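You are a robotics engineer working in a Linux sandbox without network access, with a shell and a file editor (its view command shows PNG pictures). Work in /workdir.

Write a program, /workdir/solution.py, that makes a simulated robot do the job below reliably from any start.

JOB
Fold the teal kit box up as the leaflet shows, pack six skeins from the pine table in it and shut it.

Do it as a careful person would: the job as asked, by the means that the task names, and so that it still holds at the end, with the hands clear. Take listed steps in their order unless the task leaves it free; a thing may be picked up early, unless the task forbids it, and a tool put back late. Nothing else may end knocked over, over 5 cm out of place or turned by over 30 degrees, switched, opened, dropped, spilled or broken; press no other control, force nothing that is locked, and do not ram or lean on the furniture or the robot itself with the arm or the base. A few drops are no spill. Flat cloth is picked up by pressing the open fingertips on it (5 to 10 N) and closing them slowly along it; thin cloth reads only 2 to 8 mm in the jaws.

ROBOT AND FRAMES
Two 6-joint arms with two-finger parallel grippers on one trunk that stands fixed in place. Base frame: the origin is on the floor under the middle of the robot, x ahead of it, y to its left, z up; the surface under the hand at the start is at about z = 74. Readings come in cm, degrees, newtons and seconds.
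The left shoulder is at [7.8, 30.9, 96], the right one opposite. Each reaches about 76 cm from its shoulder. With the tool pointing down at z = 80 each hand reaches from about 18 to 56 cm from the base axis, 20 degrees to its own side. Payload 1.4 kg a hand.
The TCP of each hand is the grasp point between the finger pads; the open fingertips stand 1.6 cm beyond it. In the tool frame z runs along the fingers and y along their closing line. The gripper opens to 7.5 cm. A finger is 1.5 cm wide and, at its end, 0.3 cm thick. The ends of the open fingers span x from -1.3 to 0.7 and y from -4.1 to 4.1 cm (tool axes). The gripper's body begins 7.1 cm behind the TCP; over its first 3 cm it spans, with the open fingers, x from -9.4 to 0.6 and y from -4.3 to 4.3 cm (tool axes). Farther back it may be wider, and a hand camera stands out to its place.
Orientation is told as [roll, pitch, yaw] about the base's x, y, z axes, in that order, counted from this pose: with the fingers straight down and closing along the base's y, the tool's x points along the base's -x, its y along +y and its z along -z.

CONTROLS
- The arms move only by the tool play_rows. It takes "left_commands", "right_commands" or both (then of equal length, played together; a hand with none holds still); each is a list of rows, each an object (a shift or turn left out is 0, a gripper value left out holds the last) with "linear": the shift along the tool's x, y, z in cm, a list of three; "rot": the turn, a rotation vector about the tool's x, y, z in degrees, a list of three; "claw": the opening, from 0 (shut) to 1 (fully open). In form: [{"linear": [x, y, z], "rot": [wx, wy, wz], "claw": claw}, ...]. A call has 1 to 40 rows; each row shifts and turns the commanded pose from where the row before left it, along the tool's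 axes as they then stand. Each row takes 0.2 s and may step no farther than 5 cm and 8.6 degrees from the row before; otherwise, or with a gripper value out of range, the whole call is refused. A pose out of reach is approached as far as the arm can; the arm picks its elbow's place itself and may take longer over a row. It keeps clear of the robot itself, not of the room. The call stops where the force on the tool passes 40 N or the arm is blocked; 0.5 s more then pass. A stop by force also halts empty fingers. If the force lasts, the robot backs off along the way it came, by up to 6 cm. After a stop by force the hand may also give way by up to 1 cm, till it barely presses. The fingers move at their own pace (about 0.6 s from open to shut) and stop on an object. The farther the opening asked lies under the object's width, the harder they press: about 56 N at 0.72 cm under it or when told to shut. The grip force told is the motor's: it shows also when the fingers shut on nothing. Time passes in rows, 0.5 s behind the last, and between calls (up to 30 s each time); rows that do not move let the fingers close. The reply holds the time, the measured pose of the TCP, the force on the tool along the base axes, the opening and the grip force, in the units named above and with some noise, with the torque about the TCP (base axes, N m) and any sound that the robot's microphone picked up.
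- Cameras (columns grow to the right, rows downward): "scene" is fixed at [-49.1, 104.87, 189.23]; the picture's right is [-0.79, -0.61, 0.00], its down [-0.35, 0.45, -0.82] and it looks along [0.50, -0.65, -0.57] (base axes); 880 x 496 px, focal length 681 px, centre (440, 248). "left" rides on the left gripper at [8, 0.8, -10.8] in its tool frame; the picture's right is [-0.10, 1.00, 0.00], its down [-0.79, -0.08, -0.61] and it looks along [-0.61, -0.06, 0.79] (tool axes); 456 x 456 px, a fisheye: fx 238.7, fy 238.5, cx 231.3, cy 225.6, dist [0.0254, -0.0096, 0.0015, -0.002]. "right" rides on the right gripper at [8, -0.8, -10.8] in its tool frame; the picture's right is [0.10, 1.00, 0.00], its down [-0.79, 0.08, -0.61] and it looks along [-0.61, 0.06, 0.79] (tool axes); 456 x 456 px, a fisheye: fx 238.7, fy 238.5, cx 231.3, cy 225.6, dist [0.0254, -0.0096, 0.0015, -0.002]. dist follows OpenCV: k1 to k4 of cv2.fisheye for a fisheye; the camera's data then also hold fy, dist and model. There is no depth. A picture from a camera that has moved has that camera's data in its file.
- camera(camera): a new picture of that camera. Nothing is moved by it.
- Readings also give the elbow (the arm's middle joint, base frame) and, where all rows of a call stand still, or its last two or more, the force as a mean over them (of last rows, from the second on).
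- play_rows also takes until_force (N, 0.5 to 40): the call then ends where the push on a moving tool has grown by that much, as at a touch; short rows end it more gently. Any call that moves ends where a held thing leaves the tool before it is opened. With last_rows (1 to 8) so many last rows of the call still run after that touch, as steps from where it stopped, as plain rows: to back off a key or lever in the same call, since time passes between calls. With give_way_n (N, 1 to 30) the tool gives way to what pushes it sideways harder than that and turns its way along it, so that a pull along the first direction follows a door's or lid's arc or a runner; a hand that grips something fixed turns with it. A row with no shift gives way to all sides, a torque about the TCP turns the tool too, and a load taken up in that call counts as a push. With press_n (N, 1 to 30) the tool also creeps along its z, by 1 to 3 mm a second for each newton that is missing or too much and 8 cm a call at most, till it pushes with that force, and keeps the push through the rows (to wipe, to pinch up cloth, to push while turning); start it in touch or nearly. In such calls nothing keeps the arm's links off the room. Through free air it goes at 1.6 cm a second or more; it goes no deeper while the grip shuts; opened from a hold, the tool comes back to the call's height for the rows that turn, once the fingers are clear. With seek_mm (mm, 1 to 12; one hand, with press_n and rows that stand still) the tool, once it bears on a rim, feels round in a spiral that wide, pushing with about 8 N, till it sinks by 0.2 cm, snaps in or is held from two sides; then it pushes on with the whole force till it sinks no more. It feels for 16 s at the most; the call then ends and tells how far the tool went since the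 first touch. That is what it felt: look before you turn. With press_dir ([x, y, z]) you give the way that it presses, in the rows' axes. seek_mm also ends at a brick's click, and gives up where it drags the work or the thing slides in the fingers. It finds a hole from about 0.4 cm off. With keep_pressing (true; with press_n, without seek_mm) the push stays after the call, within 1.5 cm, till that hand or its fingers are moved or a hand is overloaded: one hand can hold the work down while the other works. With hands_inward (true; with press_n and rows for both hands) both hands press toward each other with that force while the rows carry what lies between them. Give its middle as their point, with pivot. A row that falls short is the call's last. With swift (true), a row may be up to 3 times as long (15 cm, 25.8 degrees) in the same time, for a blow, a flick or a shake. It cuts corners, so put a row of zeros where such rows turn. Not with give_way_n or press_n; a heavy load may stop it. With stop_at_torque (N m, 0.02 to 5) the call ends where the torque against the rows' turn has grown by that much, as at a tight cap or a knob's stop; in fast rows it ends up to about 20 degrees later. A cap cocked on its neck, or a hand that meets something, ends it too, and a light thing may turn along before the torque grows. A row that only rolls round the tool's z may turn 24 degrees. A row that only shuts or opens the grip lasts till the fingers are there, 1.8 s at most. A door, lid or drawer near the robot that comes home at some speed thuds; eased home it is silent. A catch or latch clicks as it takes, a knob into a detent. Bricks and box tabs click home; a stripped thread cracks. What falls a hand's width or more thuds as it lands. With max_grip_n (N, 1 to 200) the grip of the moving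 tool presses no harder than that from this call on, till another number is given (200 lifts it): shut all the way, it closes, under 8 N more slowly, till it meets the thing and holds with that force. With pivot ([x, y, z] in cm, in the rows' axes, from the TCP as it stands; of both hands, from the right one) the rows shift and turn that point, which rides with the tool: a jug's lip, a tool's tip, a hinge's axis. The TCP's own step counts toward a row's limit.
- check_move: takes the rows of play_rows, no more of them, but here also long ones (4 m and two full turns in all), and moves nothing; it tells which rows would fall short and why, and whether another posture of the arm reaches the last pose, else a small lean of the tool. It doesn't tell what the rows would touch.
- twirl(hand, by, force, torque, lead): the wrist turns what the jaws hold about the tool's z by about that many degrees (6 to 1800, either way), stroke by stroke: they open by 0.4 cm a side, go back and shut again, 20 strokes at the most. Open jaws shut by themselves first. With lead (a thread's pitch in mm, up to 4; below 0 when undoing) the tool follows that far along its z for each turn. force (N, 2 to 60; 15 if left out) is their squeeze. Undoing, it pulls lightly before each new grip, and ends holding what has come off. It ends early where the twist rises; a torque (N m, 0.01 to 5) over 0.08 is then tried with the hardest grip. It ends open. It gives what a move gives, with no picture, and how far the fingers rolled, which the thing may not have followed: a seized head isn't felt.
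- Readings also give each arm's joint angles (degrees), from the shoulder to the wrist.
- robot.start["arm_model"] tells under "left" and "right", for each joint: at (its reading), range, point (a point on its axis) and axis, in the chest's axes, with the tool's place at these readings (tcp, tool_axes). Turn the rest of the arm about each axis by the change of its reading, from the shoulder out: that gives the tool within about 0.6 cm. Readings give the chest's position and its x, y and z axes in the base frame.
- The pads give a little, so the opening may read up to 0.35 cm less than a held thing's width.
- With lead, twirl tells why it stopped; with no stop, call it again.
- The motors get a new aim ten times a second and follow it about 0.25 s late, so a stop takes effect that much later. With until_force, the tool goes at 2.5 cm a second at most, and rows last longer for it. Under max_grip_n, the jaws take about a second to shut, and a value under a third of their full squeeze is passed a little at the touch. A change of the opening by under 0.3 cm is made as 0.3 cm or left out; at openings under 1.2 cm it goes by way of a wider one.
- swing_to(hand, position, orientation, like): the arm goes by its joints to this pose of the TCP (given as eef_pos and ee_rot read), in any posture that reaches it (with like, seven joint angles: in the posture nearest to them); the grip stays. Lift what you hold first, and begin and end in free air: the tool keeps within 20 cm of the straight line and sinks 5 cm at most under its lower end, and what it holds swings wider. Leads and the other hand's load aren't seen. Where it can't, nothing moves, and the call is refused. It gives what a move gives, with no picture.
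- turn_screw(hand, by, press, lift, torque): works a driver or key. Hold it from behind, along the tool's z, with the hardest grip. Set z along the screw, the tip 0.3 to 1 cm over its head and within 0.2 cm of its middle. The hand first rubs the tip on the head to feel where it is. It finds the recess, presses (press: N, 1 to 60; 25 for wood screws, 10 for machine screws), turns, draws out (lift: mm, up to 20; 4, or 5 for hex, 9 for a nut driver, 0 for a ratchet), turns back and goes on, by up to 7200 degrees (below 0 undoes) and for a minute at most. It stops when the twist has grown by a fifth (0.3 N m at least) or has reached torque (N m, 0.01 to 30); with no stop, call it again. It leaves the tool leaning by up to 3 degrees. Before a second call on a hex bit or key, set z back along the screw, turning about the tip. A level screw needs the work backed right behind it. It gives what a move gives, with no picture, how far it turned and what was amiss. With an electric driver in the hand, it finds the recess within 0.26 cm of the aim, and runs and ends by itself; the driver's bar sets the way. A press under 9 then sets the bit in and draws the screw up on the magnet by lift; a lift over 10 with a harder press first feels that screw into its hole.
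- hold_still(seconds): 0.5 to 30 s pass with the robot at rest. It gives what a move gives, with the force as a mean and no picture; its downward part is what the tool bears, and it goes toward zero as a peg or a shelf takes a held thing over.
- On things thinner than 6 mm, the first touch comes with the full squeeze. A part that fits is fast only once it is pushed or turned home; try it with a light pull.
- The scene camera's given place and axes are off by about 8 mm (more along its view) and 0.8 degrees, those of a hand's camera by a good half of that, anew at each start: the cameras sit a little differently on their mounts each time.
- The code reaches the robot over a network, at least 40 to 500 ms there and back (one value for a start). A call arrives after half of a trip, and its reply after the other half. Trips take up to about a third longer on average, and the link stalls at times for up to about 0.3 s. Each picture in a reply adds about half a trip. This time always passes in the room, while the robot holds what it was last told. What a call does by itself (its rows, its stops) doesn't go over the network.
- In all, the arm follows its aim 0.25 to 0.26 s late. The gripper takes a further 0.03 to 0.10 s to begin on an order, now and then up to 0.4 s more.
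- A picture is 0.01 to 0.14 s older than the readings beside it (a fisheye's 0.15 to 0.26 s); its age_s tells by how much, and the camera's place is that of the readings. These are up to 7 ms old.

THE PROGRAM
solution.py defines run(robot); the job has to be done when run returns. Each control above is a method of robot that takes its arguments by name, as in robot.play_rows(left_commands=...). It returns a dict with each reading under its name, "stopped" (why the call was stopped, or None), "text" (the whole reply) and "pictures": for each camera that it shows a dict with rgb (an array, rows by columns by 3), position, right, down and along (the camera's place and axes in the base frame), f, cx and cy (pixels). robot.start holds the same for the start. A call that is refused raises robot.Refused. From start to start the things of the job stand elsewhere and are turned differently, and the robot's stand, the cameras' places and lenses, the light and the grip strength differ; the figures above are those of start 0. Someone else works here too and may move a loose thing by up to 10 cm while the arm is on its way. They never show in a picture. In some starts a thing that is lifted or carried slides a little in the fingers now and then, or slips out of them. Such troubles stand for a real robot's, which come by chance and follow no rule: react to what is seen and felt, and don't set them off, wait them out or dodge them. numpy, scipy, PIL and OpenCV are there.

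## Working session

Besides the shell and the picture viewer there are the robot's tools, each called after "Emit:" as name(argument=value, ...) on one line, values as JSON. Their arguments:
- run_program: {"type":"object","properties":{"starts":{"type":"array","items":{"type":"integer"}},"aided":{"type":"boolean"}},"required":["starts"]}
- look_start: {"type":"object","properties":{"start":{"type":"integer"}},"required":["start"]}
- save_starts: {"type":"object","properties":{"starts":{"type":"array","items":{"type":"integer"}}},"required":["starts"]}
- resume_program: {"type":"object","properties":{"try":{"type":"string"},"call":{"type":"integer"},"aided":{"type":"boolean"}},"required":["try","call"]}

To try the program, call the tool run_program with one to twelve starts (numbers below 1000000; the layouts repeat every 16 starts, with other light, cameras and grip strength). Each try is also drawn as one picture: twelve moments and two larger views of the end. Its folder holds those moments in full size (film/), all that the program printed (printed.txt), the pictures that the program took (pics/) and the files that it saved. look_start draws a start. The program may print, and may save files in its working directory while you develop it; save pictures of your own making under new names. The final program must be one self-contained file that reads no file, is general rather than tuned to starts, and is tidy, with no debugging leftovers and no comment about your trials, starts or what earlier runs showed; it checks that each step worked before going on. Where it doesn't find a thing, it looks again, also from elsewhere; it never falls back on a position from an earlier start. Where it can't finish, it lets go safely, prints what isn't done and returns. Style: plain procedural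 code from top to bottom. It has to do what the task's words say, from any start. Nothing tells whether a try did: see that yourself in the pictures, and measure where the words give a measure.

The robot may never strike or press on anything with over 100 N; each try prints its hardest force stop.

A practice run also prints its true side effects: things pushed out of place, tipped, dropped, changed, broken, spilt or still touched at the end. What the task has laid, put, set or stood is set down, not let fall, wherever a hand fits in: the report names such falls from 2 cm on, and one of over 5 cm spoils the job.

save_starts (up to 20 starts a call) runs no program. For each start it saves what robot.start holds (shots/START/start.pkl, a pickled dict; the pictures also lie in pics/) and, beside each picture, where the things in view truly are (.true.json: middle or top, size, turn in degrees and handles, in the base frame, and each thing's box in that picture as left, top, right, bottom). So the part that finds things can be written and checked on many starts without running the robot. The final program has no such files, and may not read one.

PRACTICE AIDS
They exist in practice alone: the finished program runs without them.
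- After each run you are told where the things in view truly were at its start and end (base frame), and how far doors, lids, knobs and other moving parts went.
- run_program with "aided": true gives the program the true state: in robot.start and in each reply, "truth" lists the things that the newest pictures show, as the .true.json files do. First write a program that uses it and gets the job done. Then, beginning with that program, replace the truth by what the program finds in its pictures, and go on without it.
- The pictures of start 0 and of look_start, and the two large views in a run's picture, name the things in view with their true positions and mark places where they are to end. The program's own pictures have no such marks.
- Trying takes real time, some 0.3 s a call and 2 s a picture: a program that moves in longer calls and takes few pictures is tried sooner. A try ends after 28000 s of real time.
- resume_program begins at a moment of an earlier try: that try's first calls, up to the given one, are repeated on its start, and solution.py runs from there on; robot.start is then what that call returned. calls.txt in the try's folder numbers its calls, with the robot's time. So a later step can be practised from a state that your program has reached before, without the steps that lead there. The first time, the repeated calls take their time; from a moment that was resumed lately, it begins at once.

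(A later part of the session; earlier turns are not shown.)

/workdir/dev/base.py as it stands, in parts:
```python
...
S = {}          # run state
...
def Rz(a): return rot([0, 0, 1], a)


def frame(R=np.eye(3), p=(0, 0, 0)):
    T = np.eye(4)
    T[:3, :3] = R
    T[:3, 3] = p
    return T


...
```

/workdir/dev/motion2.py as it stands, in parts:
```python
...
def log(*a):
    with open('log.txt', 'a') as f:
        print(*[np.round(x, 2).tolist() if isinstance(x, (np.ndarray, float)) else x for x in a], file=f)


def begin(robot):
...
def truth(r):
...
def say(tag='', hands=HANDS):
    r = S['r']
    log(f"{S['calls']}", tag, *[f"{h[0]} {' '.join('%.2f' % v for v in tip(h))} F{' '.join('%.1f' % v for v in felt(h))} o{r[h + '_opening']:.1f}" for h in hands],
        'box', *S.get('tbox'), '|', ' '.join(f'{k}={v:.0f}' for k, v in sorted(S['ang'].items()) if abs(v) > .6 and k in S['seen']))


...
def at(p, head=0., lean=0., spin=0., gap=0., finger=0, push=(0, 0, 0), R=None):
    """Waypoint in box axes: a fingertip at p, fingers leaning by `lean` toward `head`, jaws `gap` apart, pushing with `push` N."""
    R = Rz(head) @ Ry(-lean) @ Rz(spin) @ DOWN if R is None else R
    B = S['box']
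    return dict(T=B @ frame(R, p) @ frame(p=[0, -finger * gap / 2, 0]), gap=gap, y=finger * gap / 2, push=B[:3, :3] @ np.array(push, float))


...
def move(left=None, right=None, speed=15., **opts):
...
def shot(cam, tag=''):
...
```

```bash
cd /workdir/dev; cat base.py model.py motion2.py e4.py
```

```text
import pickle, time
import numpy as np
import cv2
from scipy.spatial.transform import Rotation as Rot

HANDS = ('left', 'right')
DOWN = np.diag([-1., 1., -1.])
TABLE = 74.0
S = {}          # run state


def rot(axis, deg):
    axis = np.asarray(axis, float)
    return Rot.from_rotvec(axis / np.linalg.norm(axis) * deg, degrees=True).as_matrix()


def Rx(a): return rot([1, 0, 0], a)
def Ry(a): return rot([0, 1, 0], a)
def Rz(a): return rot([0, 0, 1], a)


def frame(R=np.eye(3), p=(0, 0, 0)):
    T = np.eye(4)
    T[:3, :3] = R
    T[:3, 3] = p
    return T


def inv(T):
    return frame(T[:3, :3].T, -T[:3, :3].T @ T[:3, 3])


def apply(T, p):
    return np.asarray(p, float) @ T[:3, :3].T + T[:3, 3]


def rotvec(R):
    return Rot.from_matrix(R).as_rotvec(degrees=True)


def from_rotvec(v):
    return Rot.from_rotvec(v, degrees=True).as_matrix()


def read_pose(r, h):
    return frame(Rot.from_euler('xyz', r[h + '_ee_rot'], degrees=True).as_matrix() @ DOWN, r[h + '_eef_pos'])


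def joints(r, h):
    return np.array(r[h + '_joint angles'], float)[[0, 1, 3, 4, 5, 6]]


def arm_of(start, h):
    m = start['arm_model'][h]
    k = [0, 1, 3, 4, 5, 6]
    chest = frame(np.array(start['chest axes']).T, start['chest position'])
    axes = np.array(m['axis'])[k] @ chest[:3, :3].T
    return dict(at=np.array(m['at'])[k], range=np.array(m['range'])[k], point=apply(chest, np.array(m['point'])[k]),
                axis=axes / np.linalg.norm(axes, axis=1)[:, None],
                tool=chest @ frame(Rot.from_matrix(np.array(m['tool_axes']).T).as_matrix(), m['tcp']))


def fk(arm, q, full=False):
    T = np.eye(4)
    pts, axs, Ts = [], [], []
    for a, p, d in zip(arm['axis'], arm['point'], np.radians(np.asarray(q) - arm['at'])):
        pts.append(apply(T, p))
        axs.append(T[:3, :3] @ a)
        R = cv2.Rodrigues(a * d)[0]
        T = T @ frame(R, p - R @ p)
        Ts.append(T)
    T = T @ arm['tool']
    return (T, np.array(pts), np.array(axs)) if full else T


def jacobian(arm, q):
    T, pts, axs = fk(arm, q, True)
    return T, np.vstack([np.cross(axs, T[:3, 3] - pts).T, axs.T])


def ik(arm, goal, q=None, steps=60):
    q = np.array(arm['at'] if q is None else q, float)
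    W = np.array([1, 1, 1, 20, 20, 20.])
    for _ in range(steps):
        T, J = jacobian(arm, q)
        e = np.r_[goal[:3, 3] - T[:3, 3], np.radians(rotvec(goal[:3, :3] @ T[:3, :3].T))] * W
        if np.linalg.norm(e) < 0.01:
            break
        J = J * W[:, None]
        dq = np.degrees(np.linalg.solve(J.T @ J + 0.5 * np.eye(6), J.T @ e))
        q = np.clip(q + dq * min(1, 20 / np.abs(dq).max()), arm['range'][:, 0], arm['range'][:, 1])
    return q, np.linalg.norm(e)


def blend(A, B, s):
    return frame(A[:3, :3] @ from_rotvec(rotvec(A[:3, :3].T @ B[:3, :3]) * s), A[:3, 3] + (B[:3, 3] - A[:3, 3]) * s)


def cam_frame(pic):
    return frame(Rot.from_matrix(np.array([pic['right'], pic['down'], pic['along']]).T).as_matrix(), pic['position'])


def project(pic, P):
    """Pixels of points given in the camera's axes."""
    P = np.asarray(P, float)
    if 'dist' not in pic:
        return P[..., :2] / P[..., 2:] * pic['f'] + [pic['cx'], pic['cy']]
    r = np.hypot(P[..., 0], P[..., 1]) + 1e-9
    t = np.arctan2(r, P[..., 2])
    k = pic['dist']
    td = t * (1 + k[0] * t**2 + k[1] * t**4 + k[2] * t**6 + k[3] * t**8)
    return P[..., :2] * (td / r)[..., None] * [pic['f'], pic['fy']] + [pic['cx'], pic['cy']]


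def rays(pic, uv):
    """Unit rays in the camera's axes."""
    uv = np.asarray(uv, float)
    xy = (uv - [pic['cx'], pic['cy']]) / [pic['f'], pic.get('fy', pic['f'])]
    if 'dist' not in pic:
        d = np.concatenate([xy, np.ones_like(xy[..., :1])], -1)
        return d / np.linalg.norm(d, axis=-1, keepdims=True)
    td = np.linalg.norm(xy, axis=-1) + 1e-9
    k, t = pic['dist'], td.copy()
    for _ in range(6):
        t = td / (1 + k[0] * t**2 + k[1] * t**4 + k[2] * t**6 + k[3] * t**8)
    return np.concatenate([xy * (np.sin(t) / td)[..., None], np.cos(t)[..., None]], -1)


# ---------------------------------------------------------------- the card
# Box axes: origin on the table under the middle of the floor panel, x toward the lid, y to the left.
CARD = 0.25


def mirrored(half):
    return half + [(x, -y) for x, y in half[::-1]]


def panel_table():
    """name -> (parent, point on the crease, way from the crease into the panel, outline)."""
    P = {'floor': (None, None, None, mirrored([(-6.9, 9.65), (6.9, 9.65)])),
         'front': ('floor', (-6.9, 0), (-1, 0), mirrored([(-11.6, 9.65), (-6.9, 9.65)])),
         'rim': ('front', (-11.6, 0), (-1, 0), mirrored([(-12.3, 9.35), (-11.6, 9.35)])),
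         'inner': ('rim', (-12.3, 0), (-1, 0), mirrored([(-16.75, 3.65), (-17.0, 3.8), (-17.0, 6.8), (-16.75, 6.95), (-16.75, 9.2), (-12.3, 9.35)])),
         'back': ('floor', (6.9, 0), (1, 0), mirrored([(6.9, 9.65), (11.6, 9.65)])),
         'lid': ('back', (11.6, 0), (1, 0), mirrored([(11.6, 9.3), (24.4, 9.3)])),
         'flap': ('lid', (24.4, 0), (1, 0), mirrored([(24.4, 8.7), (28.2, 7.6)]))}
    for s, n in ((1, 'L'), (-1, 'R')):
        def side(points):
            return [(x, s * y) for x, y in points][::s]
        P['side' + n] = ('floor', (0, 9.65 * s), (0, s), side([(-6.55, 14.35), (6.55, 14.35), (6.55, 9.65), (-6.55, 9.65)]))
        P['fear' + n] = ('side' + n, (-6.55, 0), (-1, 0), side([(-12.4, 13.2), (-10.8, 14.2), (-6.55, 14.2), (-6.55, 9.95), (-12.4, 9.95)]))
        P['bear' + n] = ('side' + n, (6.55, 0), (1, 0), side([(6.55, 14.2), (10.3, 14.2), (11.9, 13.2), (11.9, 9.95), (6.55, 9.95)]))
        P['wing' + n] = ('lid', (0, 9.3 * s), (0, s), side([(12.3, 9.3), (12.3, 9.8), (13.6, 11.4), (16.4, 13.1), (22.3, 13.1), (23.8, 9.7), (23.8, 9.3)]))
    return P


PANELS = panel_table()
CREASES = [n for n in PANELS if n != 'floor']
SLOTS = [[(-6.6, 3.45), (-6.05, 3.45), (-6.05, 7.15), (-6.6, 7.15)], [(-6.6, -7.15), (-6.05, -7.15), (-6.05, -3.45), (-6.6, -3.45)]]


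def panel_frames(angles):
    """name -> the transform that takes the flat blank's points to where that panel has them now."""
    F = {'floor': np.eye(4)}
    for n in CREASES:
        parent, at, way, _ = PANELS[n]
        R = cv2.Rodrigues(np.array([way[1], -way[0], 0.]) * np.radians(angles.get(n, 0.)))[0]
        c = np.array([at[0], at[1], CARD / 2])
        F[n] = F[parent] @ frame(R, c - R @ c)
    return F

TIP = np.array([0, 0, 1.6])
CAL7 = {'left': ([-0.09, 0.69, -0.17, -0.1, 0.57, -1.6], [0.43, 0.06, 0.09, 0.54, -0.6, -0.65]),
        'right': ([-1.28, 1.05, -0.26, 0.96, -1.45, -2.67], [0.04, 0.05, -0.05, -0.37, 0.0, -0.13])}
NAMES = {'right side': 'sideR', 'left side': 'sideL', 'right front ear': 'fearR', 'left front ear': 'fearL', 'right back ear': 'bearR',
         'left back ear': 'bearL', 'front wall': 'front', 'wall top': 'rim', 'inner wall': 'inner', 'back wall': 'back', 'lid': 'lid',
         'lid flap': 'flap', 'left lid wing': 'wingL', 'right lid wing': 'wingR'}


def log(*a):
    with open('log.txt', 'a') as f:
        print(*[np.round(x, 2).tolist() if isinstance(x, (np.ndarray, float)) else x for x in a], file=f)


def begin(robot):
    r = robot.start
    S.update(robot=robot, r=r, cmd={h: read_pose(r, h) for h in HANDS}, shots=[], calls=0, ang={})
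    if 'arm_model' in r:
        S['arm'] = {h: arm_of(r, h) for h in HANDS}
    else:
        S['arm'] = pickle.load(open('/workdir/runs/003_start7/shots.pkl', 'rb'))['arm']
    S['off'] = {h: np.array(CAL7[h][0]) for h in HANDS}
    S.update(aim={}, q={}, slack={})
    resync()
    S['box'] = frame(Rz(1.75), [38.8, 3.0, 74.0])
    truth(r)


def truth(r):
    seen = {}
    for t in r.get('truth', []):
        if t['name'] == 'teal kit box':
            S['tbox'] = t['centre'] + [t['yaw'] + 90, t['tilt']]
        elif t['name'][13:] in NAMES:
            seen[NAMES[t['name'][13:]]] = t['now']
    S['ang'].update(seen)
    S['seen'] = seen
    return seen


def rebox():
    x, y, z, a, tilt = S['tbox']
    S['box'] = frame(Rz(a), [x, y, 74])


def true_pose(h):
    q, arm = joints(S['r'], h), S['arm'][h]
    return read_pose(S['r'], h) @ inv(fk(arm, q)) @ fk(arm, q + S['off'][h])


def tip(h):
    return apply(inv(S['box']) @ true_pose(h), TIP + [0, S['aim'][h]['y'], 0])


def say(tag='', hands=HANDS):
    r = S['r']
    log(f"{S['calls']}", tag, *[f"{h[0]} {' '.join('%.2f' % v for v in tip(h))} F{' '.join('%.1f' % v for v in felt(h))} o{r[h + '_opening']:.1f}" for h in hands],
        'box', *S.get('tbox'), '|', ' '.join(f'{k}={v:.0f}' for k, v in sorted(S['ang'].items()) if abs(v) > .6 and k in S['seen']))


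STIFF = np.array([80., 80, 80, 10, 10, 10])
DRAG = np.array([.2, .65, .45, .3, .33, .3])


def at(p, head=0., lean=0., spin=0., gap=0., finger=0, push=(0, 0, 0), R=None):
    """Waypoint in box axes: a fingertip at p, fingers leaning by `lean` toward `head`, jaws `gap` apart, pushing with `push` N."""
    R = Rz(head) @ Ry(-lean) @ Rz(spin) @ DOWN if R is None else R
    B = S['box']
    return dict(T=B @ frame(R, p) @ frame(p=[0, -finger * gap / 2, 0]), gap=gap, y=finger * gap / 2, push=B[:3, :3] @ np.array(push, float))


def between(a, b, s):
    return {k: blend(a[k], b[k], s) if k == 'T' else a[k] + (b[k] - a[k]) * s for k in a}


def command_for(h, w):
    arm = S['arm'][h]
    q, e = ik(arm, w['T'] @ frame(p=-TIP), S['q'][h])
    if e > .3: log('UNREACHABLE', h, apply(inv(S['box']), w['T'][:3, 3]), q, e)
    S['slack'][h] = np.clip(S['slack'][h] + (q - S['q'][h]) * 2, -DRAG, DRAG)
    S['q'][h] = q
    _, pts, axs = fk(arm, q, True)
    torque = np.cross(axs, apply(w['T'], [0, w['y'], 0]) - pts) @ w['push'] / 100
    return fk(arm, q - S['off'][h] + S['slack'][h] + np.degrees(torque / STIFF))


def play(paths, **opts):
    n = max(len(p) for p in paths.values())
    steps = []
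    last = dict(S['cmd'])
    for k in range(n):
        ws = {h: p[min(k, len(p) - 1)] for h, p in paths.items()}
        G = {h: command_for(h, w) for h, w in ws.items()}
        m = max(int(np.linalg.norm(rotvec(last[h][:3, :3].T @ G[h][:3, :3])) / 8.4) + 1 for h in G)
        steps += [{h: (blend(last[h], G[h], (i + 1) / m), ws[h]) for h in G} for i in range(m)]
        last = G
    for i in range(0, len(steps), 40):
        args = {h + '_commands': [] for h in paths}
        for step in steps[i:i + 40]:
            for h, (G, w) in step.items():
                D = inv(S['cmd'][h]) @ G
                args[h + '_commands'].append({'linear': D[:3, 3].tolist(), 'rot': rotvec(D[:3, :3]).tolist(), 'claw': float(np.clip(w['gap'] / 7.5, 0, 1))})
                S['cmd'][h], S['aim'][h] = G, w
        r = S['r'] = S['robot'].play_rows(**args, **opts)
        S['calls'] += 1
        truth(r)
        extra = [l for l in r['text'].split('\n') if not l.startswith(('time', 'left_', 'right_', 'chest', 'left joints', 'right joints', 'stops so', 'stopped in'))]
        if extra: log('TEXT', extra)
        if r['stopped']:
            log('STOPPED', r['stopped'])
            resync()
            break
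    return r


def resync():
    for h in HANDS:
        S['cmd'][h] = read_pose(S['r'], h)
        S['q'][h] = joints(S['r'], h) + S['off'][h]
        S['slack'][h] = np.zeros(6)
        S['aim'][h] = dict(T=true_pose(h) @ frame(p=TIP), gap=S['aim'].get(h, {}).get('gap', S['r'][h + '_opening']), y=0., push=np.zeros(3))


def move(left=None, right=None, speed=15., **opts):
    goals = {h: (g if isinstance(g, list) else [g]) for h, g in (('left', left), ('right', right)) if g is not None}
    paths = {h: [] for h in goals}
    now = {h: S['aim'][h] for h in goals}
    for k in range(max(len(g) for g in goals.values())):
        to = {h: g[min(k, len(g) - 1)] for h, g in goals.items()}
        n = 1
        for h in goals:
            D = inv(now[h]['T']) @ to[h]['T']
            n = max(n, np.linalg.norm(D[:3, 3]) / (speed * .2), np.linalg.norm(rotvec(D[:3, :3])) / min(7.5, speed * .8),
                    np.linalg.norm(now[h]['push'] - to[h]['push']) / 5, abs(now[h]['gap'] - to[h]['gap']) / 2.5)
        n = int(np.ceil(n))
        for h in goals:
            paths[h] += [between(now[h], to[h], (i + 1) / n) for i in range(n)]
        now = to
    return play(paths, **opts)


def felt(h):
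    """Force that the fingertip exerts, from the joints' give (box axes)."""
    arm = S['arm'][h]
    q = ik(arm, read_pose(S['r'], h), joints(S['r'], h))[0]
    give = ik(arm, S['cmd'][h], q)[0] - q
    T, pts, axs = fk(arm, q, True)
    J = np.cross(axs, apply(T, TIP + [0, S['aim'][h]['y'], 0]) - pts) / 100
    A = np.degrees(J / STIFF[:, None]) / DRAG[:, None]
    return S['box'][:3, :3].T @ np.linalg.lstsq(A, (give - S['slack'][h] * .7) / DRAG, rcond=None)[0]


def shot(cam, tag=''):
    r = S['robot'].camera(camera=cam)
    S['calls'] += 1
    pic = r['pictures'][cam]
    truth(r)
    S['shots'].append(dict(cam=cam, tag=tag, pic=pic, truth=r.get('truth'), ang=dict(S['ang']), tbox=S.get('tbox'),
                           r={k: v for k, v in S['r'].items() if k not in ('pictures', 'truth')}, cmd=dict(S['cmd'])))
    pickle.dump(dict(shots=S['shots'], arm=S.get('arm')), open('shots.pkl', 'wb'))
    return pic



def arc(a, r=4.7):
    return np.array([0, -9.65 - r * np.cos(np.radians(a)), r * np.sin(np.radians(a))])

def run(robot):
    begin(robot)
    R = ['right']
    hold = lambda z, f=(0, 0, 0): at([0, 4, z], -90, 35, 90, push=f)
    move(left=hold(10), right=at([0, -16, 10], 90, 20, -90, 7.5, -1))
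    move(left=[hold(1), hold(-.3, [0, 0, -3]), hold(-.3, [0, 0, -22])], speed=8); say('hold')
    t = lambda p, lean, f=(0, 0, 0): at(p, 90, lean, -90, 7.5, -1, f)
    z0 = np.array([0, .3, -.42])
    N, l = 9, 8
    move(right=[t([0, -15.5, 5], l), t([0, -15.5, 1.5], l)])
    move(right=[t([0, -15.2, -.4], l, [0, 0, -2]), t(arc(0) + z0, l, [0, 2, -2]), t(arc(0) + z0, l, [0, N, -1])], speed=5); say((N, l), R)
    move(right=[t(arc(5) + z0, l, [0, 10, 2.5]), t(arc(24) + z0, l, [0, 10, 2.5])], speed=8); say('', R)
    move(right=[t(arc(10) + z0, l, [0, 4, 1]), t([0, -15.5, .5], 20), t([0, -15.5, 0], 40)]); say('rest', R)
    move(right=[t([0, -15.2, -.4], 40, [0, 0, -1.5]), t([0, -13.3, -.4], 40, [0, 4, -1])], speed=5); say('under', R)
    def f(a, n=0, u=0):
        c, s = np.cos(np.radians(a)), np.sin(np.radians(a))
        return [0, n * c + u * s, -n * s + u * c]
    w = lambda a, r, n, u: t(arc(a, r) + [0, 0, -.3], 40, f(a, n, u))
    move(right=[w(20, 4.3, 4, 3.5), w(35, 4.1, 3, 4)], speed=6); say('', R)
    move(right=[w(50, 3.7, 2, 4)], speed=6); say('', R)
    shot('right')
    for a in (60, 75, 90, 105, 120, 135, 150):
        move(right=[w(b, 3.6, 0, 4) for b in range(a - 30, a + 1, 15)], speed=8); say(a, R)
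        move(right=[w(b, 3.6, 0, 0) for b in range(a - 15, a - 46, -15)], speed=8); b = S['ang']['sideR']
        truth(robot.hold_still(seconds=10)); log('   rest', b, S['ang']['sideR'])
    shot('right'); shot('left')
    move(right=t([0, -17, 10], 30), left=[hold(-.3), hold(8)]); say()
```

```bash
cd /workdir; cat dev/fitflat.py dev/view.py dev/calfit.py dev/last.sh; ls runs/013_start7 runs/013_start7/*; cat runs/013_start7/log.txt; cat shots/7/pics/000_scene.true.json | head -c 5000
```

```text
exec(open('base.py').read()+open('model.py').read())
from scipy.optimize import least_squares
from scipy.ndimage import map_coordinates
from view import montage
def tealness(rgb):
    x=cv2.GaussianBlur(rgb.astype(np.float32),(0,0),.7)
    return ((x[...,1]+x[...,2])/2-x[...,0])/(x.sum(-1)/3+12)
def inside(poly,p): return cv2.pointPolygonTest(np.float32(poly),(float(p[0]),float(p[1])),False)>=0
def flat_samples():
    out=[]
    polys=[v[3] for v in PANELS.values()]
    for poly in polys:
        for a,b in zip(poly,poly[1:]+poly[:1]):
            a,b=np.array(a),np.array(b);L=np.linalg.norm(b-a)
            if L<.9: continue
            t=(b-a)/L;n=np.array([-t[1],t[0]])
            if inside(poly,(a+b)/2+n*.05): n=-n
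            for s in np.arange(.35,L-.3,.5):
                p=a+t*s
                if any(inside(q,p+n*d) for q in polys for d in (.1,.4,.8)): continue
                out.append(np.r_[p,n])
    return np.array(out)
E=flat_samples()
def fit(pic,C):
    """C: camera in box axes."""
    tn=tealness(pic['rgb']); dark=pic['rgb'].astype(float).mean(-1)
    for span in (40,25,15,8,5,3,3):
        N=np.c_[E[:,2:],0*E[:,0]]; P=np.c_[E[:,:2],0*E[:,0]]
        P[:,2]=np.where(((C[:3,3]-P)*N).sum(1)>0,0,CARD)
        Tn=np.c_[-E[:,3],E[:,2],0*E[:,0]]
        uv=project(pic,apply(inv(C),P)); t=project(pic,apply(inv(C),P+.01*Tn))-uv; n=np.c_[t[:,1],-t[:,0]];n/=np.linalg.norm(n,axis=1)[:,None]
        n*=np.sign(((project(pic,apply(inv(C),P+.01*N))-uv)*n).sum(1))[:,None]
        s=np.arange(-span-3,span+3.1,.5)
        X=uv[:,None]+n[:,None]*s[None,:,None]
        v=map_coordinates(tn,[X[...,1],X[...,0]],order=1,cval=np.nan)
        a,b=v[:,:-12],v[:,12:]
        g=v[:,4:-8]-v[:,8:-4]
        g=np.where((a>.3)&(b<-.2),g,0); g=np.nan_to_num(g)
        k=(g/(1+(s[6:-6]/span)**2)).argmax(1); i=np.arange(len(k)); ok=g[i,k]>.15
        mid=(a[i,k]+b[i,k])/2
        w=np.stack([v[i,k+j] for j in range(13)],1)
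        off=s[k]+.5*(np.clip((w-b[i,k][:,None])/(a[i,k]-b[i,k]+1e-6)[:,None],0,1).sum(1)-.5)
        tgt=uv+n*off[:,None]
        def res(x):
            D=C@frame(from_rotvec(x[:3]),x[3:])
            return ((project(pic,apply(inv(D),P[ok]))-tgt[ok])*n[ok]).sum(1)
        o=least_squares(res,np.zeros(6),loss='cauchy',f_scale=max(.5,span/5))
        C=C@frame(from_rotvec(o.x[:3]),o.x[3:])
    return C,ok.sum(),np.median(abs(o.fun)),ok,o.fun
def rect(pic,C,res=30):
    u,v=np.meshgrid(np.arange(30,-19,-1/res),np.arange(16,-16,-1/res),indexing='ij')
    P=apply(inv(C),np.stack([u,v,0*u+CARD/2],-1))
    m=project(pic,P).astype(np.float32)
    return cv2.remap(pic['rgb'],m[...,0],m[...,1],cv2.INTER_CUBIC)
if __name__=='__main__':
    D=pickle.load(open('../runs/003_start7/shots.pkl','rb'));d=D['shots']
    B=frame(Rz(1.75),[38.8,3.0,74.0]);R=[];out=[]
    for i,s in enumerate(d[:25]):
        C0=inv(B)@cam_frame(s['pic'])
        C,n,m,ok,f=fit(s['pic'],C0)
        txt=''
        if s['cam']!='scene':
            T=read_pose(s['r'],s['cam']); M=inv(T)@cam_frame(s['pic'])
            Tt=B@C@inv(M); Dl=inv(T)@Tt
            txt=f"tool err (tool axes) {Dl[:3,3].round(2)} rot {rotvec(Dl[:3,:3]).round(1)} base {(Tt-T)[:3,3].round(2)}"
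            out.append((s['cam'],joints(s['r'],s['cam']),T,Tt,ik(D['arm'][s['cam']],s['cmd'][s['cam']],joints(s['r'],s['cam']))[0]))
        print(i,s['cam'],n,round(m,2),txt)
        R.append(rect(s['pic'],C,30))
    pickle.dump(out,open('../tmp/cal.pkl','wb'))
    R=np.array(R[1:],np.float32); ok=(R.max(-1)>90)
    R[~ok]=np.nan
    A=np.nan_to_num(np.nanmedian(R,0)).astype(np.uint8)
    for poly in [v[3] for v in PANELS.values()]+SLOTS:
        cv2.polylines(A,[np.int32([[(16-y)*30*16,(30-x)*30*16] for x,y in poly])],True,(255,0,0),1,cv2.LINE_AA,4)
    cv2.imwrite('../tmp/v.png',A[...,::-1])
import sys,pickle,cv2,numpy as np
def montage(ims,cols,path,labels=None,scale=1):
    h=max(i.shape[0] for i in ims); w=max(i.shape[1] for i in ims)
    rows=(len(ims)+cols-1)//cols
    M=np.zeros((h*rows,w*cols,3),np.uint8)
    for k,i in enumerate(ims):
        i=np.ascontiguousarray(i).copy()
        if labels: cv2.putText(i,str(labels[k]),(3,14),0,.5,(0,0,0),3);cv2.putText(i,str(labels[k]),(3,14),0,.5,(255,255,0),1)
        M[k//cols*h:k//cols*h+i.shape[0],k%cols*w:k%cols*w+i.shape[1]]=i
    if scale!=1: M=cv2.resize(M,None,fx=scale,fy=scale,interpolation=cv2.INTER_CUBIC if scale>1 else cv2.INTER_AREA)
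    cv2.imwrite(path,M[...,::-1])
if __name__=='__main__':
    import glob
    d=pickle.load(open(glob.glob(f'/workdir/runs/{int(sys.argv[1]):03d}_*/shots.pkl')[0],'rb'))['shots']
    idx=eval(sys.argv[2]) if len(sys.argv)>2 else range(len(d))
    idx=[i for i in idx if i<len(d)]
    cols=int(sys.argv[3]) if len(sys.argv)>3 else 3
    montage([d[i]['pic']['rgb'] for i in idx],cols,'/workdir/tmp/v.png',[f"{i} {d[i]['cam']} {d[i]['tag']}" for i in idx],float(sys.argv[4]) if len(sys.argv)>4 else 1)
    print(len(d))
exec(open('base.py').read())
from scipy.optimize import least_squares
out=pickle.load(open('../tmp/cal.pkl','rb')); arms=pickle.load(open('../runs/003_start7/shots.pkl','rb'))['arm']
def grav(arm,q):
    T,p,a=fk(arm,q,True)
    ms=[(1.4,(p[1]+p[2])/2,1),(1.0,(p[2]+p[3])/2,2),(.45,p[4],3),(.4,p[5],4),(.6,apply(T,[-4.4,0,-10]),5)]
    return np.array([sum(np.cross(c-p[j],[0,0,-9.81*m])@a[j]/100 for m,c,k in ms if k>=j) for j in range(6)])
for h in HANDS:
    D=[o for o in out if o[0]==h]
    G=np.array([grav(arms[h],o[1]) for o in D]); 
    print(h); 
    for o,g in zip(D,G):
        print((ik(arms[h],o[3],o[1])[0]-ik(arms[h],o[2],o[1])[0]).round(2),g.round(2),(o[4]-o[1]).round(1))
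    for mode in range(4):
        def res(x):
            r=[]
            for o,g in zip(D,G):
                dq=x[:6]+(x[12:18]*g if mode&1 else 0)+(x[18:24]*np.tanh((o[4]-o[1])/.2) if mode&2 else 0)
                T=o[2]@inv(fk(arms[h],o[1]))@fk(arms[h],o[1]+dq)@frame(from_rotvec(x[6:9]),x[9:12])
                E=inv(T)@o[3]; r.append(np.r_[E[:3,3],rotvec(E[:3,:3])*.25])
            return np.r_[np.concatenate(r),x[:6]*.03,x[6:9]*.2,x[9:12]*.2,x[12:]*.05]
        o=least_squares(res,np.zeros(24)); r=o.fun[:6*len(D)].reshape(-1,6)
        print(mode,'rms',r.std(0).round(2),o.x.round(2).reshape(-1,6).tolist())
#!/bin/bash
d=$(ls -d /workdir/runs/* | sort -V | tail -1); echo $d; cat $d/log.txt | cut -c1-${1:-230}
runs/013_start7/calls.txt
runs/013_start7/film.png
runs/013_start7/log.txt
runs/013_start7/printed.txt
runs/013_start7/shots.pkl
runs/013_start7/solution.py

runs/013_start7:
calls.txt
film
film.png
log.txt
pics
printed.txt
shots.pkl
solution.py

runs/013_start7/film:
00_0s.png
01_6s.png
02_12s.png
03_27s.png
04_41s.png
05_54s.png
06_54s.png
07_67s.png
08_81s.png
09_94s.png
10_107s.png
11_110s.png

runs/013_start7/pics:
000_left.json
000_left.png
000_right.json
000_right.png
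000_scene.json
000_scene.png
012_right.json
012_right.png
041_right.json
041_right.png
042_left.json
042_left.png
2 hold l -0.53 4.49 -0.46 F0.4 -1.1 -21.4 o0.0 r -0.03 -16.21 9.86 F-0.1 0.3 0.1 o7.5 box 38.8 3.0 74.1 2.0 0 | 
4 (9, 8) r 0.06 -14.02 -0.40 F-0.1 8.8 -1.8 o7.5 box 38.8 3.0 74.1 2.0 0 | 
5  r 0.15 -13.65 1.39 F-0.3 9.7 3.4 o7.5 box 38.8 3.0 74.1 2.0 0 | sideR=21
6 rest r 0.02 -15.60 0.04 F-0.3 -0.0 0.4 o7.5 box 38.8 3.0 74.1 2.0 0 | sideR=5
7 under r 0.01 -13.80 -0.37 F0.0 6.6 -4.8 o7.5 box 38.8 3.0 74.1 2.0 0 | sideR=8
8  r 0.12 -12.99 1.96 F-0.6 4.6 0.8 o7.5 box 38.8 3.0 74.1 2.0 0 | sideR=37
9  r 0.11 -12.13 2.42 F-0.2 4.9 -0.1 o7.5 box 38.8 3.0 74.1 2.0 0 | sideR=49
11 60 r 0.14 -11.82 2.69 F-0.3 4.8 0.6 o7.5 box 38.8 3.0 74.1 2.0 0 | sideR=54
   rest 24.6 24.6
13 75 r -0.14 -11.05 2.72 F-0.1 5.1 -0.3 o7.5 box 38.8 3.0 74.1 2.0 0 | sideR=65
   rest 34.5 33.8
15 90 r -0.07 -9.84 2.91 F0.1 4.4 0.2 o7.5 box 38.8 3.0 74.1 2.0 0 | sideR=87
   rest 47.3 46.6
17 105 r -0.12 -8.88 3.04 F0.0 3.8 0.1 o7.5 box 38.8 3.0 74.1 2.0 0 | sideR=103
   rest 59.8 59.4
19 120 r -0.14 -8.10 2.58 F-0.3 3.3 -1.1 o7.5 box 38.8 3.0 74.1 2.0 0 | sideR=118
   rest 71.3 70.8
21 135 r -0.28 -7.40 2.10 F0.2 3.8 -3.7 o7.5 box 38.8 3.0 74.1 2.0 0 | sideR=133
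   rest 86.4 85.6
23 150 r -0.18 -7.18 1.98 F0.7 5.6 -7.8 o7.5 box 38.8 3.0 74.1 2.0 0 | bearR=-4 fearR=-4 sideR=137
   rest 101.3 100.4
27  l -0.13 3.70 8.14 F0.1 0.7 -0.0 o0.0 r 0.06 -16.89 10.16 F0.3 -0.2 0.2 o7.5 box 38.8 2.9 74.2 2.0 0 | bearR=-1 fearR=-1 sideR=71
{"time_s": 0.0, "things": [{"name": "teal kit box", "centre": [38.8, 3.0, 74.1], "size": [19.3, 13.8, 0.3], "yaw": -88.0, "tilt": 0, "foot_top_z": [74.0, 74.3], "box": [341, 190, 436, 255]}, {"name": "skein", "centre": [23.3, -20.6, 75.3], "size": [4.8, 4.7, 2.7], "yaw": -82.0, "tilt": 0, "foot_top_z": [74.0, 76.7], "box": [491, 286, 515, 310]}, {"name": "teal kit box inside", "top": [39.0, 3.0, 74.3], "size": [16.6, 10.1], "yaw": -88.0}, {"name": "skein", "centre": [47.6, 26.2, 75.3], "size": [4.8, 4.7, 2.7], "yaw": -132.0, "tilt": 0, "foot_top_z": [74.0, 76.7], "box": [274, 178, 281, 190]}, {"name": "skein", "centre": [30.4, 23.2, 75.3], "size": [4.8, 4.7, 2.7], "yaw": -168.0, "tilt": 0, "foot_top_z": [74.0, 76.7], "box": [275, 247, 300, 271]}, {"name": "skein", "centre": [47.4, -24.0, 75.3], "size": [4.8, 4.7, 2.7], "yaw": 50.0, "tilt": 0, "foot_top_z": [74.0, 76.7], "box": [515, 172, 530, 190]}, {"name": "skein", "centre": [39.3, 24.1, 75.3], "size": [4.8, 4.7, 2.7], "yaw": -139.0, "tilt": 0, "foot_top_z": [74.0, 76.7], "box": [274, 207, 299, 229]}, {"name": "skein", "centre": [30.8, -19.7, 75.3], "size": [4.8, 4.7, 2.7], "yaw": -31.0, "tilt": 0, "foot_top_z": [74.0, 76.7], "box": [487, 249, 510, 273]}, {"name": "teal kit box right front ear", "centre": [29.7, -9.3, 74.1], "handles": [[27.4, -8.9, 74.1]], "moves": "turns", "axis": [-0.03, 1.0, 0.0], "pivot": [32.6, -9.3, 74.1], "now": -0.0, "shut_open": [90.0, 0.0], "box": [437, 252, 457, 282]}, {"name": "teal kit box right side", "centre": [39.2, -9.0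, 74.1], "moves": "turns", "axis": [-1.0, -0.03, 0.0], "pivot": [39.1, -6.6, 74.1], "now": 0.0, "shut_open": [90.0, 0.0], "box": [435, 222, 458, 253]}, {"name": "teal kit box left side", "centre": [38.5, 15.0, 74.1], "moves": "turns", "axis": [1.0, 0.03, 0.0], "pivot": [38.5, 12.7, 74.1], "now": 0.0, "shut_open": [90.0, 0.0], "box": [319, 192, 343, 255]}, {"name": "teal kit box left front ear", "centre": [29.0, 14.7, 74.1], "handles": [[26.7, 13.7, 74.1]], "moves": "turns", "axis": [-0.03, 1.0, 0.0], "pivot": [31.9, 14.9, 74.1], "now": -0.0, "shut_open": [90.0, 0.0], "box": [319, 254, 340, 283]}, {"name": "teal kit box front wall", "centre": [29.5, 2.7, 74.1], "moves": "turns", "axis": [-0.03, 1.0, 0.0], "pivot": [31.9, 2.8, 74.1], "now": -0.0, "shut_open": [90.0, 0.0], "box": [340, 254, 436, 279]}, {"name": "teal kit box wall top", "centre": [26.8, 2.7, 74.1], "moves": "turns", "axis": [-0.03, 1.0, 0.0], "pivot": [27.2, 2.7, 74.1], "now": -0.0, "shut_open": [90.0, 0.0], "box": [342, 277, 434, 281]}, {"name": "teal kit box inner wall", "centre": [24.2, 2.6, 74.1], "handles": [[22.7, 2.5, 74.1]], "moves": "turns", "axis": [-0.03, 1.0, 0.0], "pivot": [26.5, 2.6, 74.1], "now": -0.0, "shut_open": [90.0, 0.0], "box": [342, 280, 434, 305]}, {"name": "teal kit box right back ear", "centre": [48.4, -8.7, 74.1], "handles": [[50.4, -8.2, 74.1]], "moves": "turns", "axis": [0.03, -1.0, 0.0], "pivot": [45.7, -8.9, 74.1], "now": 0.0, "shut_open": [90.0, 0.0]}]}
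```

View /workdir/start0/pics/000_scene.png

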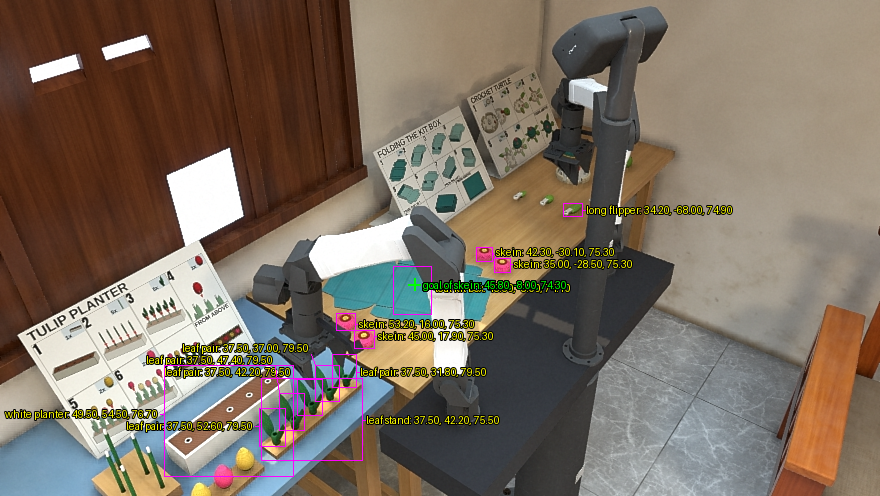

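```bash
cd /workdir; python3 - <<'E'
import json,glob,numpy as np
seen={}
for s in range(16):
    T={}
    for f in glob.glob(f'shots/{s}/pics/*.true.json'):
        for t in json.load(open(f))['things']:
            T[(t['name'],tuple(t.get('centre',t.get('top'))))]=t
    box=[t for t in T.values() if t['name']=='teal kit box']
    if not box: print(s,'no box'); continue
    b=box[0]; a=np.radians(b['yaw']+90); R=np.array([[np.cos(a),-np.sin(a)],[np.sin(a),np.cos(a)]])
    loc=lambda p:(R.T@(np.array(p[:2])-b['centre'][:2])).round(1).tolist()
    print(s,b['centre'][:2],b['yaw']+90,'skeins',sorted([loc(t['centre']) for t in T.values() if t['name']=='skein'],key=lambda p:p[1]))
    for t in T.values():
        if t['name'].startswith('teal') and t['name'] not in seen:
            seen[t['name']]=({k:v for k,v in t.items() if k in('shut_open',)},[loc(h) for h in t.get('handles',[])])
for k,v in seen.items(): print(k,v)
E
ls tmp pics
```

```text
0 [45.6, -8.0] 23.0 skeins [[-1.2, -20.7], [-11.7, -19.1], [-17.8, -14.7], [29.2, 13.7], [16.4, 19.1], [9.6, 24.1]]
1 [37.3, -3.4] 9.0 skeins [[-4.1, -23.4], [3.4, -22.9], [11.5, -21.2], [24.1, 20.6], [11.4, 22.3], [2.9, 23.2]]
2 [32.5, -4.9] -7.0 skeins [[-2.3, -24.6], [7.1, -22.9], [18.0, -21.5], [27.8, 17.7], [-2.6, 19.5], [6.1, 21.6]]
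3 [39.6, -1.9] -20.0 skeins [[8.8, -21.3], [-3.4, -20.9], [19.0, -19.1], [-18.3, 17.3], [23.8, 22.1], [0.1, 24.7]]
4 [41.4, -5.2] -28.0 skeins [[18.8, -22.5], [8.6, -20.5], [25.6, -16.6], [16.5, 18.5], [-7.1, 21.9], [10.4, 23.7]]
5 [47.1, -2.3] 2.0 skeins [[-19.1, -26.2], [-9.6, -21.8], [4.4, -20.6], [-15.7, 15.9], [-2.0, 20.1], [7.3, 20.1]]
6 [32.4, -3.8] -6.0 skeins [[17.7, -27.7], [1.7, -24.0], [9.6, -23.8], [27.4, 17.6], [-4.6, 18.5], [8.0, 22.5]]
7 [38.8, 3.0] 2.0 skeins [[7.7, -27.3], [-16.3, -23.0], [-8.8, -22.4], [-7.7, 20.5], [1.2, 21.1], [9.6, 22.9]]
8 [36.8, -2.6] 5.0 skeins [[-3.9, -29.9], [7.0, -28.8], [-11.4, -27.3], [9.2, 16.5], [18.9, 18.4], [0.0, 19.7]]
9 [46.7, -0.7] 0.0 skeins [[3.1, -30.2], [-5.2, -26.9], [-10.8, -20.4], [8.2, 19.6], [-0.1, 22.1], [17.9, 22.7]]
10 [31.9, 6.9] -5.0 skeins [[15.3, -27.9], [7.2, -26.5], [-8.0, -24.2], [3.0, 20.5], [11.3, 20.5], [21.6, 20.5]]
11 [37.2, 6.8] -1.0 skeins [[-9.5, -23.4], [11.9, -22.9], [1.7, -22.5], [13.0, 20.1], [-7.1, 24.9], [1.7, 25.3]]
12 [43.7, -4.8] 8.0 skeins [[1.7, -29.2], [-8.5, -23.3], [-19.4, -19.7], [20.3, 18.7], [7.8, 21.4], [-3.3, 23.7]]
13 [39.3, -2.9] 9.0 skeins [[4.4, -24.9], [-4.2, -23.8], [-15.0, -21.4], [8.7, 21.9], [18.7, 23.9], [-7.5, 25.3]]
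14 [37.6, -0.9] 9.0 skeins [[-2.1, -23.4], [6.2, -21.8], [-11.0, -20.6], [18.4, 18.0], [6.1, 20.6], [-5.3, 21.1]]
15 [43.9, 3.3] 10.0 skeins [[0.3, -27.7], [-9.8, -24.6], [-17.8, -17.2], [15.3, 20.2], [4.5, 22.3], [-5.1, 23.7]]
teal kit box ({}, [])
teal kit box inside ({}, [])
teal kit box left side ({'shut_open': [90.0, 0.0]}, [])
teal kit box left front ear ({'shut_open': [90.0, 0.0]}, [[-11.7, 11.2]])
teal kit box right back ear ({'shut_open': [90.0, 0.0]}, [[11.1, -11.6]])
teal kit box left back ear ({'shut_open': [90.0, 0.0]}, [[11.2, 11.1]])
teal kit box right side ({'shut_open': [90.0, 0.0]}, [])
teal kit box front wall ({'shut_open': [90.0, 0.0]}, [])
teal kit box right lid wing ({'shut_open': [90.0, 0.0]}, [[19.2, -12.3]])
teal kit box wall top ({'shut_open': [90.0, 0.0]}, [])
teal kit box inner wall ({'shut_open': [90.0, 0.0]}, [[-16.1, 0.0]])
teal kit box right front ear ({'shut_open': [90.0, 0.0]}, [[-11.8, -11.6]])
teal kit box back wall ({'shut_open': [90.0, 0.0]}, [])
teal kit box left lid wing ({'shut_open': [90.0, 0.0]}, [[19.5, 12.1]])
pics:

tmp:
cal.pkl
leaf.png
sc0.png
sc1.png
sc2.png
sc3.png
v.png
```

```bash
cd /workdir; python3 dev/view.py 2; python3 dev/view.py 13 "[0,1,2]" 3 1
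```

```text
3Traceback (most recent call last):
  File "/workdir/dev/view.py", line 14, in <module>
    d=pickle.load(open(glob.glob(f'/workdir/runs/{int(sys.argv[1]):03d}_*/shots.pkl')[0],'rb'))['shots']
                       ~~~~~~~~~~~~~~~~~~~~~~~~~~~~~~~~~~~~~~~~~~~~~~~~~~~~~~~~~~~~~~^^^
IndexError: list index out of range
```

View /workdir/tmp/leaf.png

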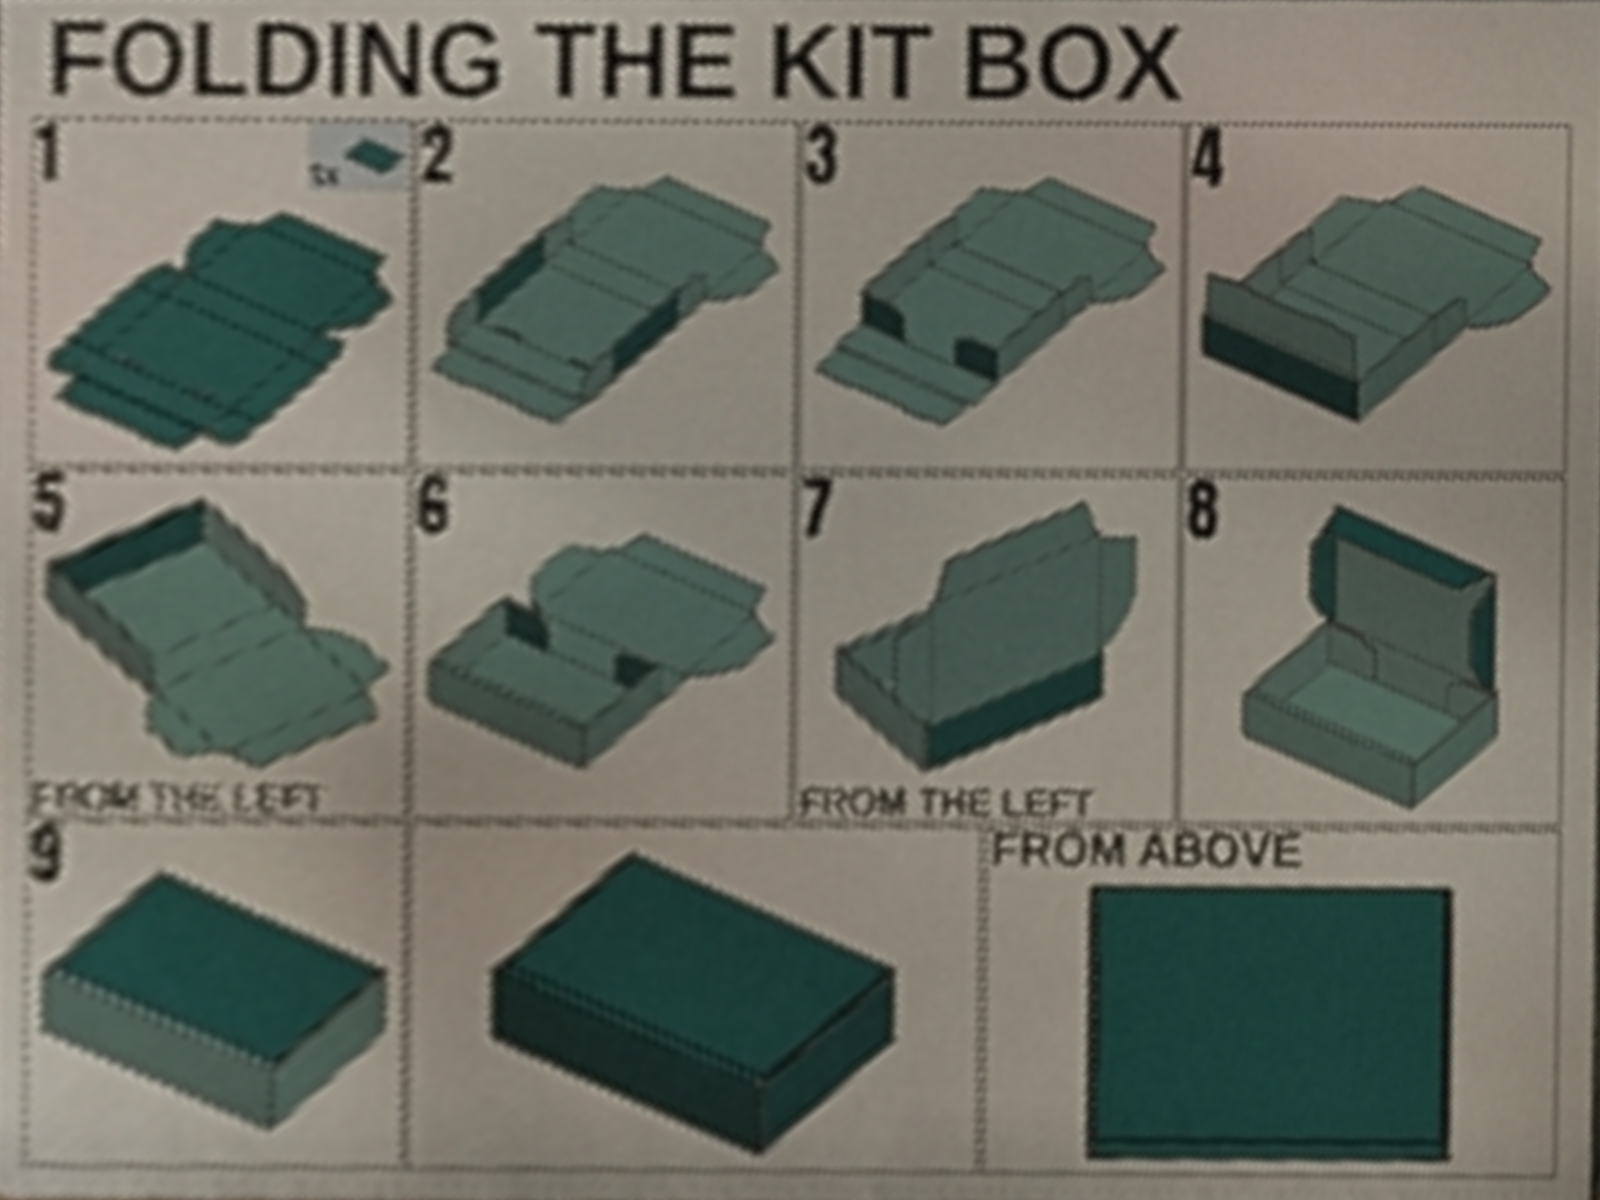

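View /workdir/tmp/v.png

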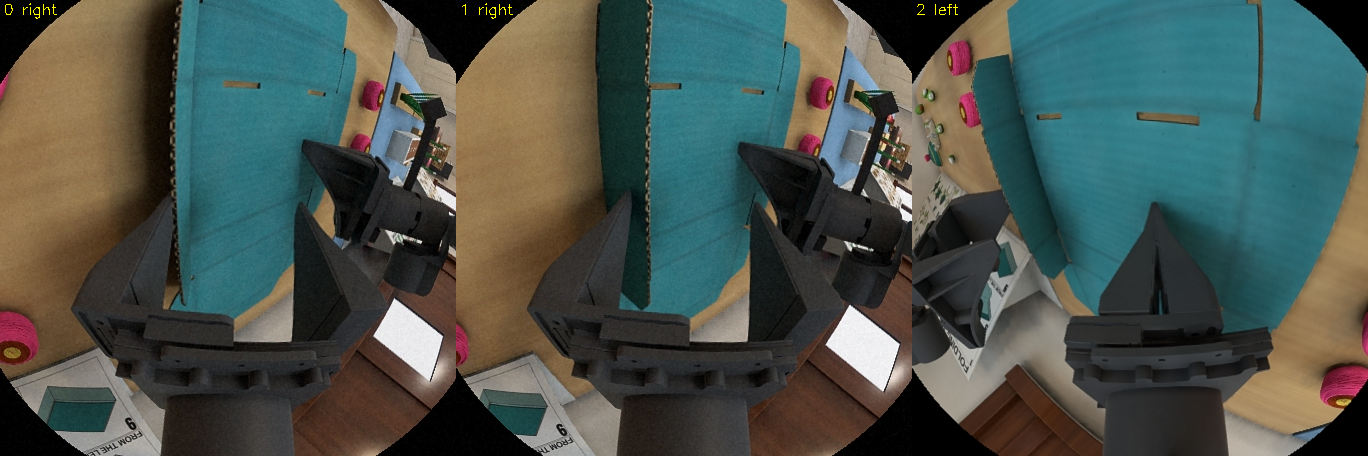

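```bash
cd /workdir/dev
python3 - <<'E'
s=open('motion2.py').read()
s=s.replace("""    S['box'] = frame(Rz(1.75), [38.8, 3.0, 74.0])
    truth(r)
""","""    S['box'] = frame(Rz(1.75), [38.8, 3.0, 74.0])
    S['stage'] = ''
    if r['time'] > 0:
        import glob
        for f in sorted(glob.glob('/workdir/runs/*/state_*.pkl'))[::-1]:
            d = pickle.load(open(f, 'rb'))
            if abs(d['r']['time'] - r['time']) < .02 and np.allclose(d['r']['left_eef_pos'], r['left_eef_pos'], atol=.1) and np.allclose(d['r']['right_eef_pos'], r['right_eef_pos'], atol=.1):
                S.update(d); log('resumed', f); break
        else:
            log('NO STATE')
    truth(r)


def mark(tag):
    S['stage'] = tag
    log('MARK', tag, 'call', S['calls'], 'time', S['r']['time'])
    pickle.dump({k: v for k, v in S.items() if k not in ('robot', 'shots')}, open(f'state_{tag}.pkl', 'wb'))
""")
open('motion2.py','w').write(s)
E
cat > mk.sh <<'E'
#!/bin/bash
cd /workdir/dev; cat base.py model.py motion2.py "$@" > ../solution.py; python3 -m py_compile ../solution.py
E
chmod +x mk.sh
cat > e6.py <<'E'

def run(robot):
    begin(robot)
    move(left=at([0, 16, 9], -90, 35, 0), right=at([0, -8, 10], 0, 0, 0, 7.5))
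    for sp, gap in ((0, 7.5), (90, 7.5), (-90, 7.5), (0, 0)):
        move(right=at([0, -8, 10], 0, 0, sp, gap)); say()
        shot('left', f'{sp}')
    move(left=at([0, 9, 7], -90, 35, 0), right=at([0, -8, 5], 0, 0, 0, 7.5))
    for sp, gap in ((0, 7.5), (90, 7.5)):
        move(right=at([0, -8, 5], 0, 0, sp, gap)); say()
        shot('left', f'{sp}')
E
./mk.sh e6.py; cat ../runs/013_start7/calls.txt | head -20
```

```text
1 2.0 s play_rows
2 4.8 s play_rows
3 6.2 s play_rows
4 8.0 s play_rows
5 9.0 s play_rows
6 11.0 s play_rows
7 12.3 s play_rows
8 13.4 s play_rows
9 14.3 s play_rows
10 14.4 s camera
11 15.7 s play_rows
12 16.9 s play_rows
13 27.5 s hold_still
14 29.0 s play_rows
15 30.2 s play_rows
16 40.8 s hold_still
17 42.3 s play_rows
18 43.5 s play_rows
19 54.1 s hold_still
20 55.5 s play_rows
```

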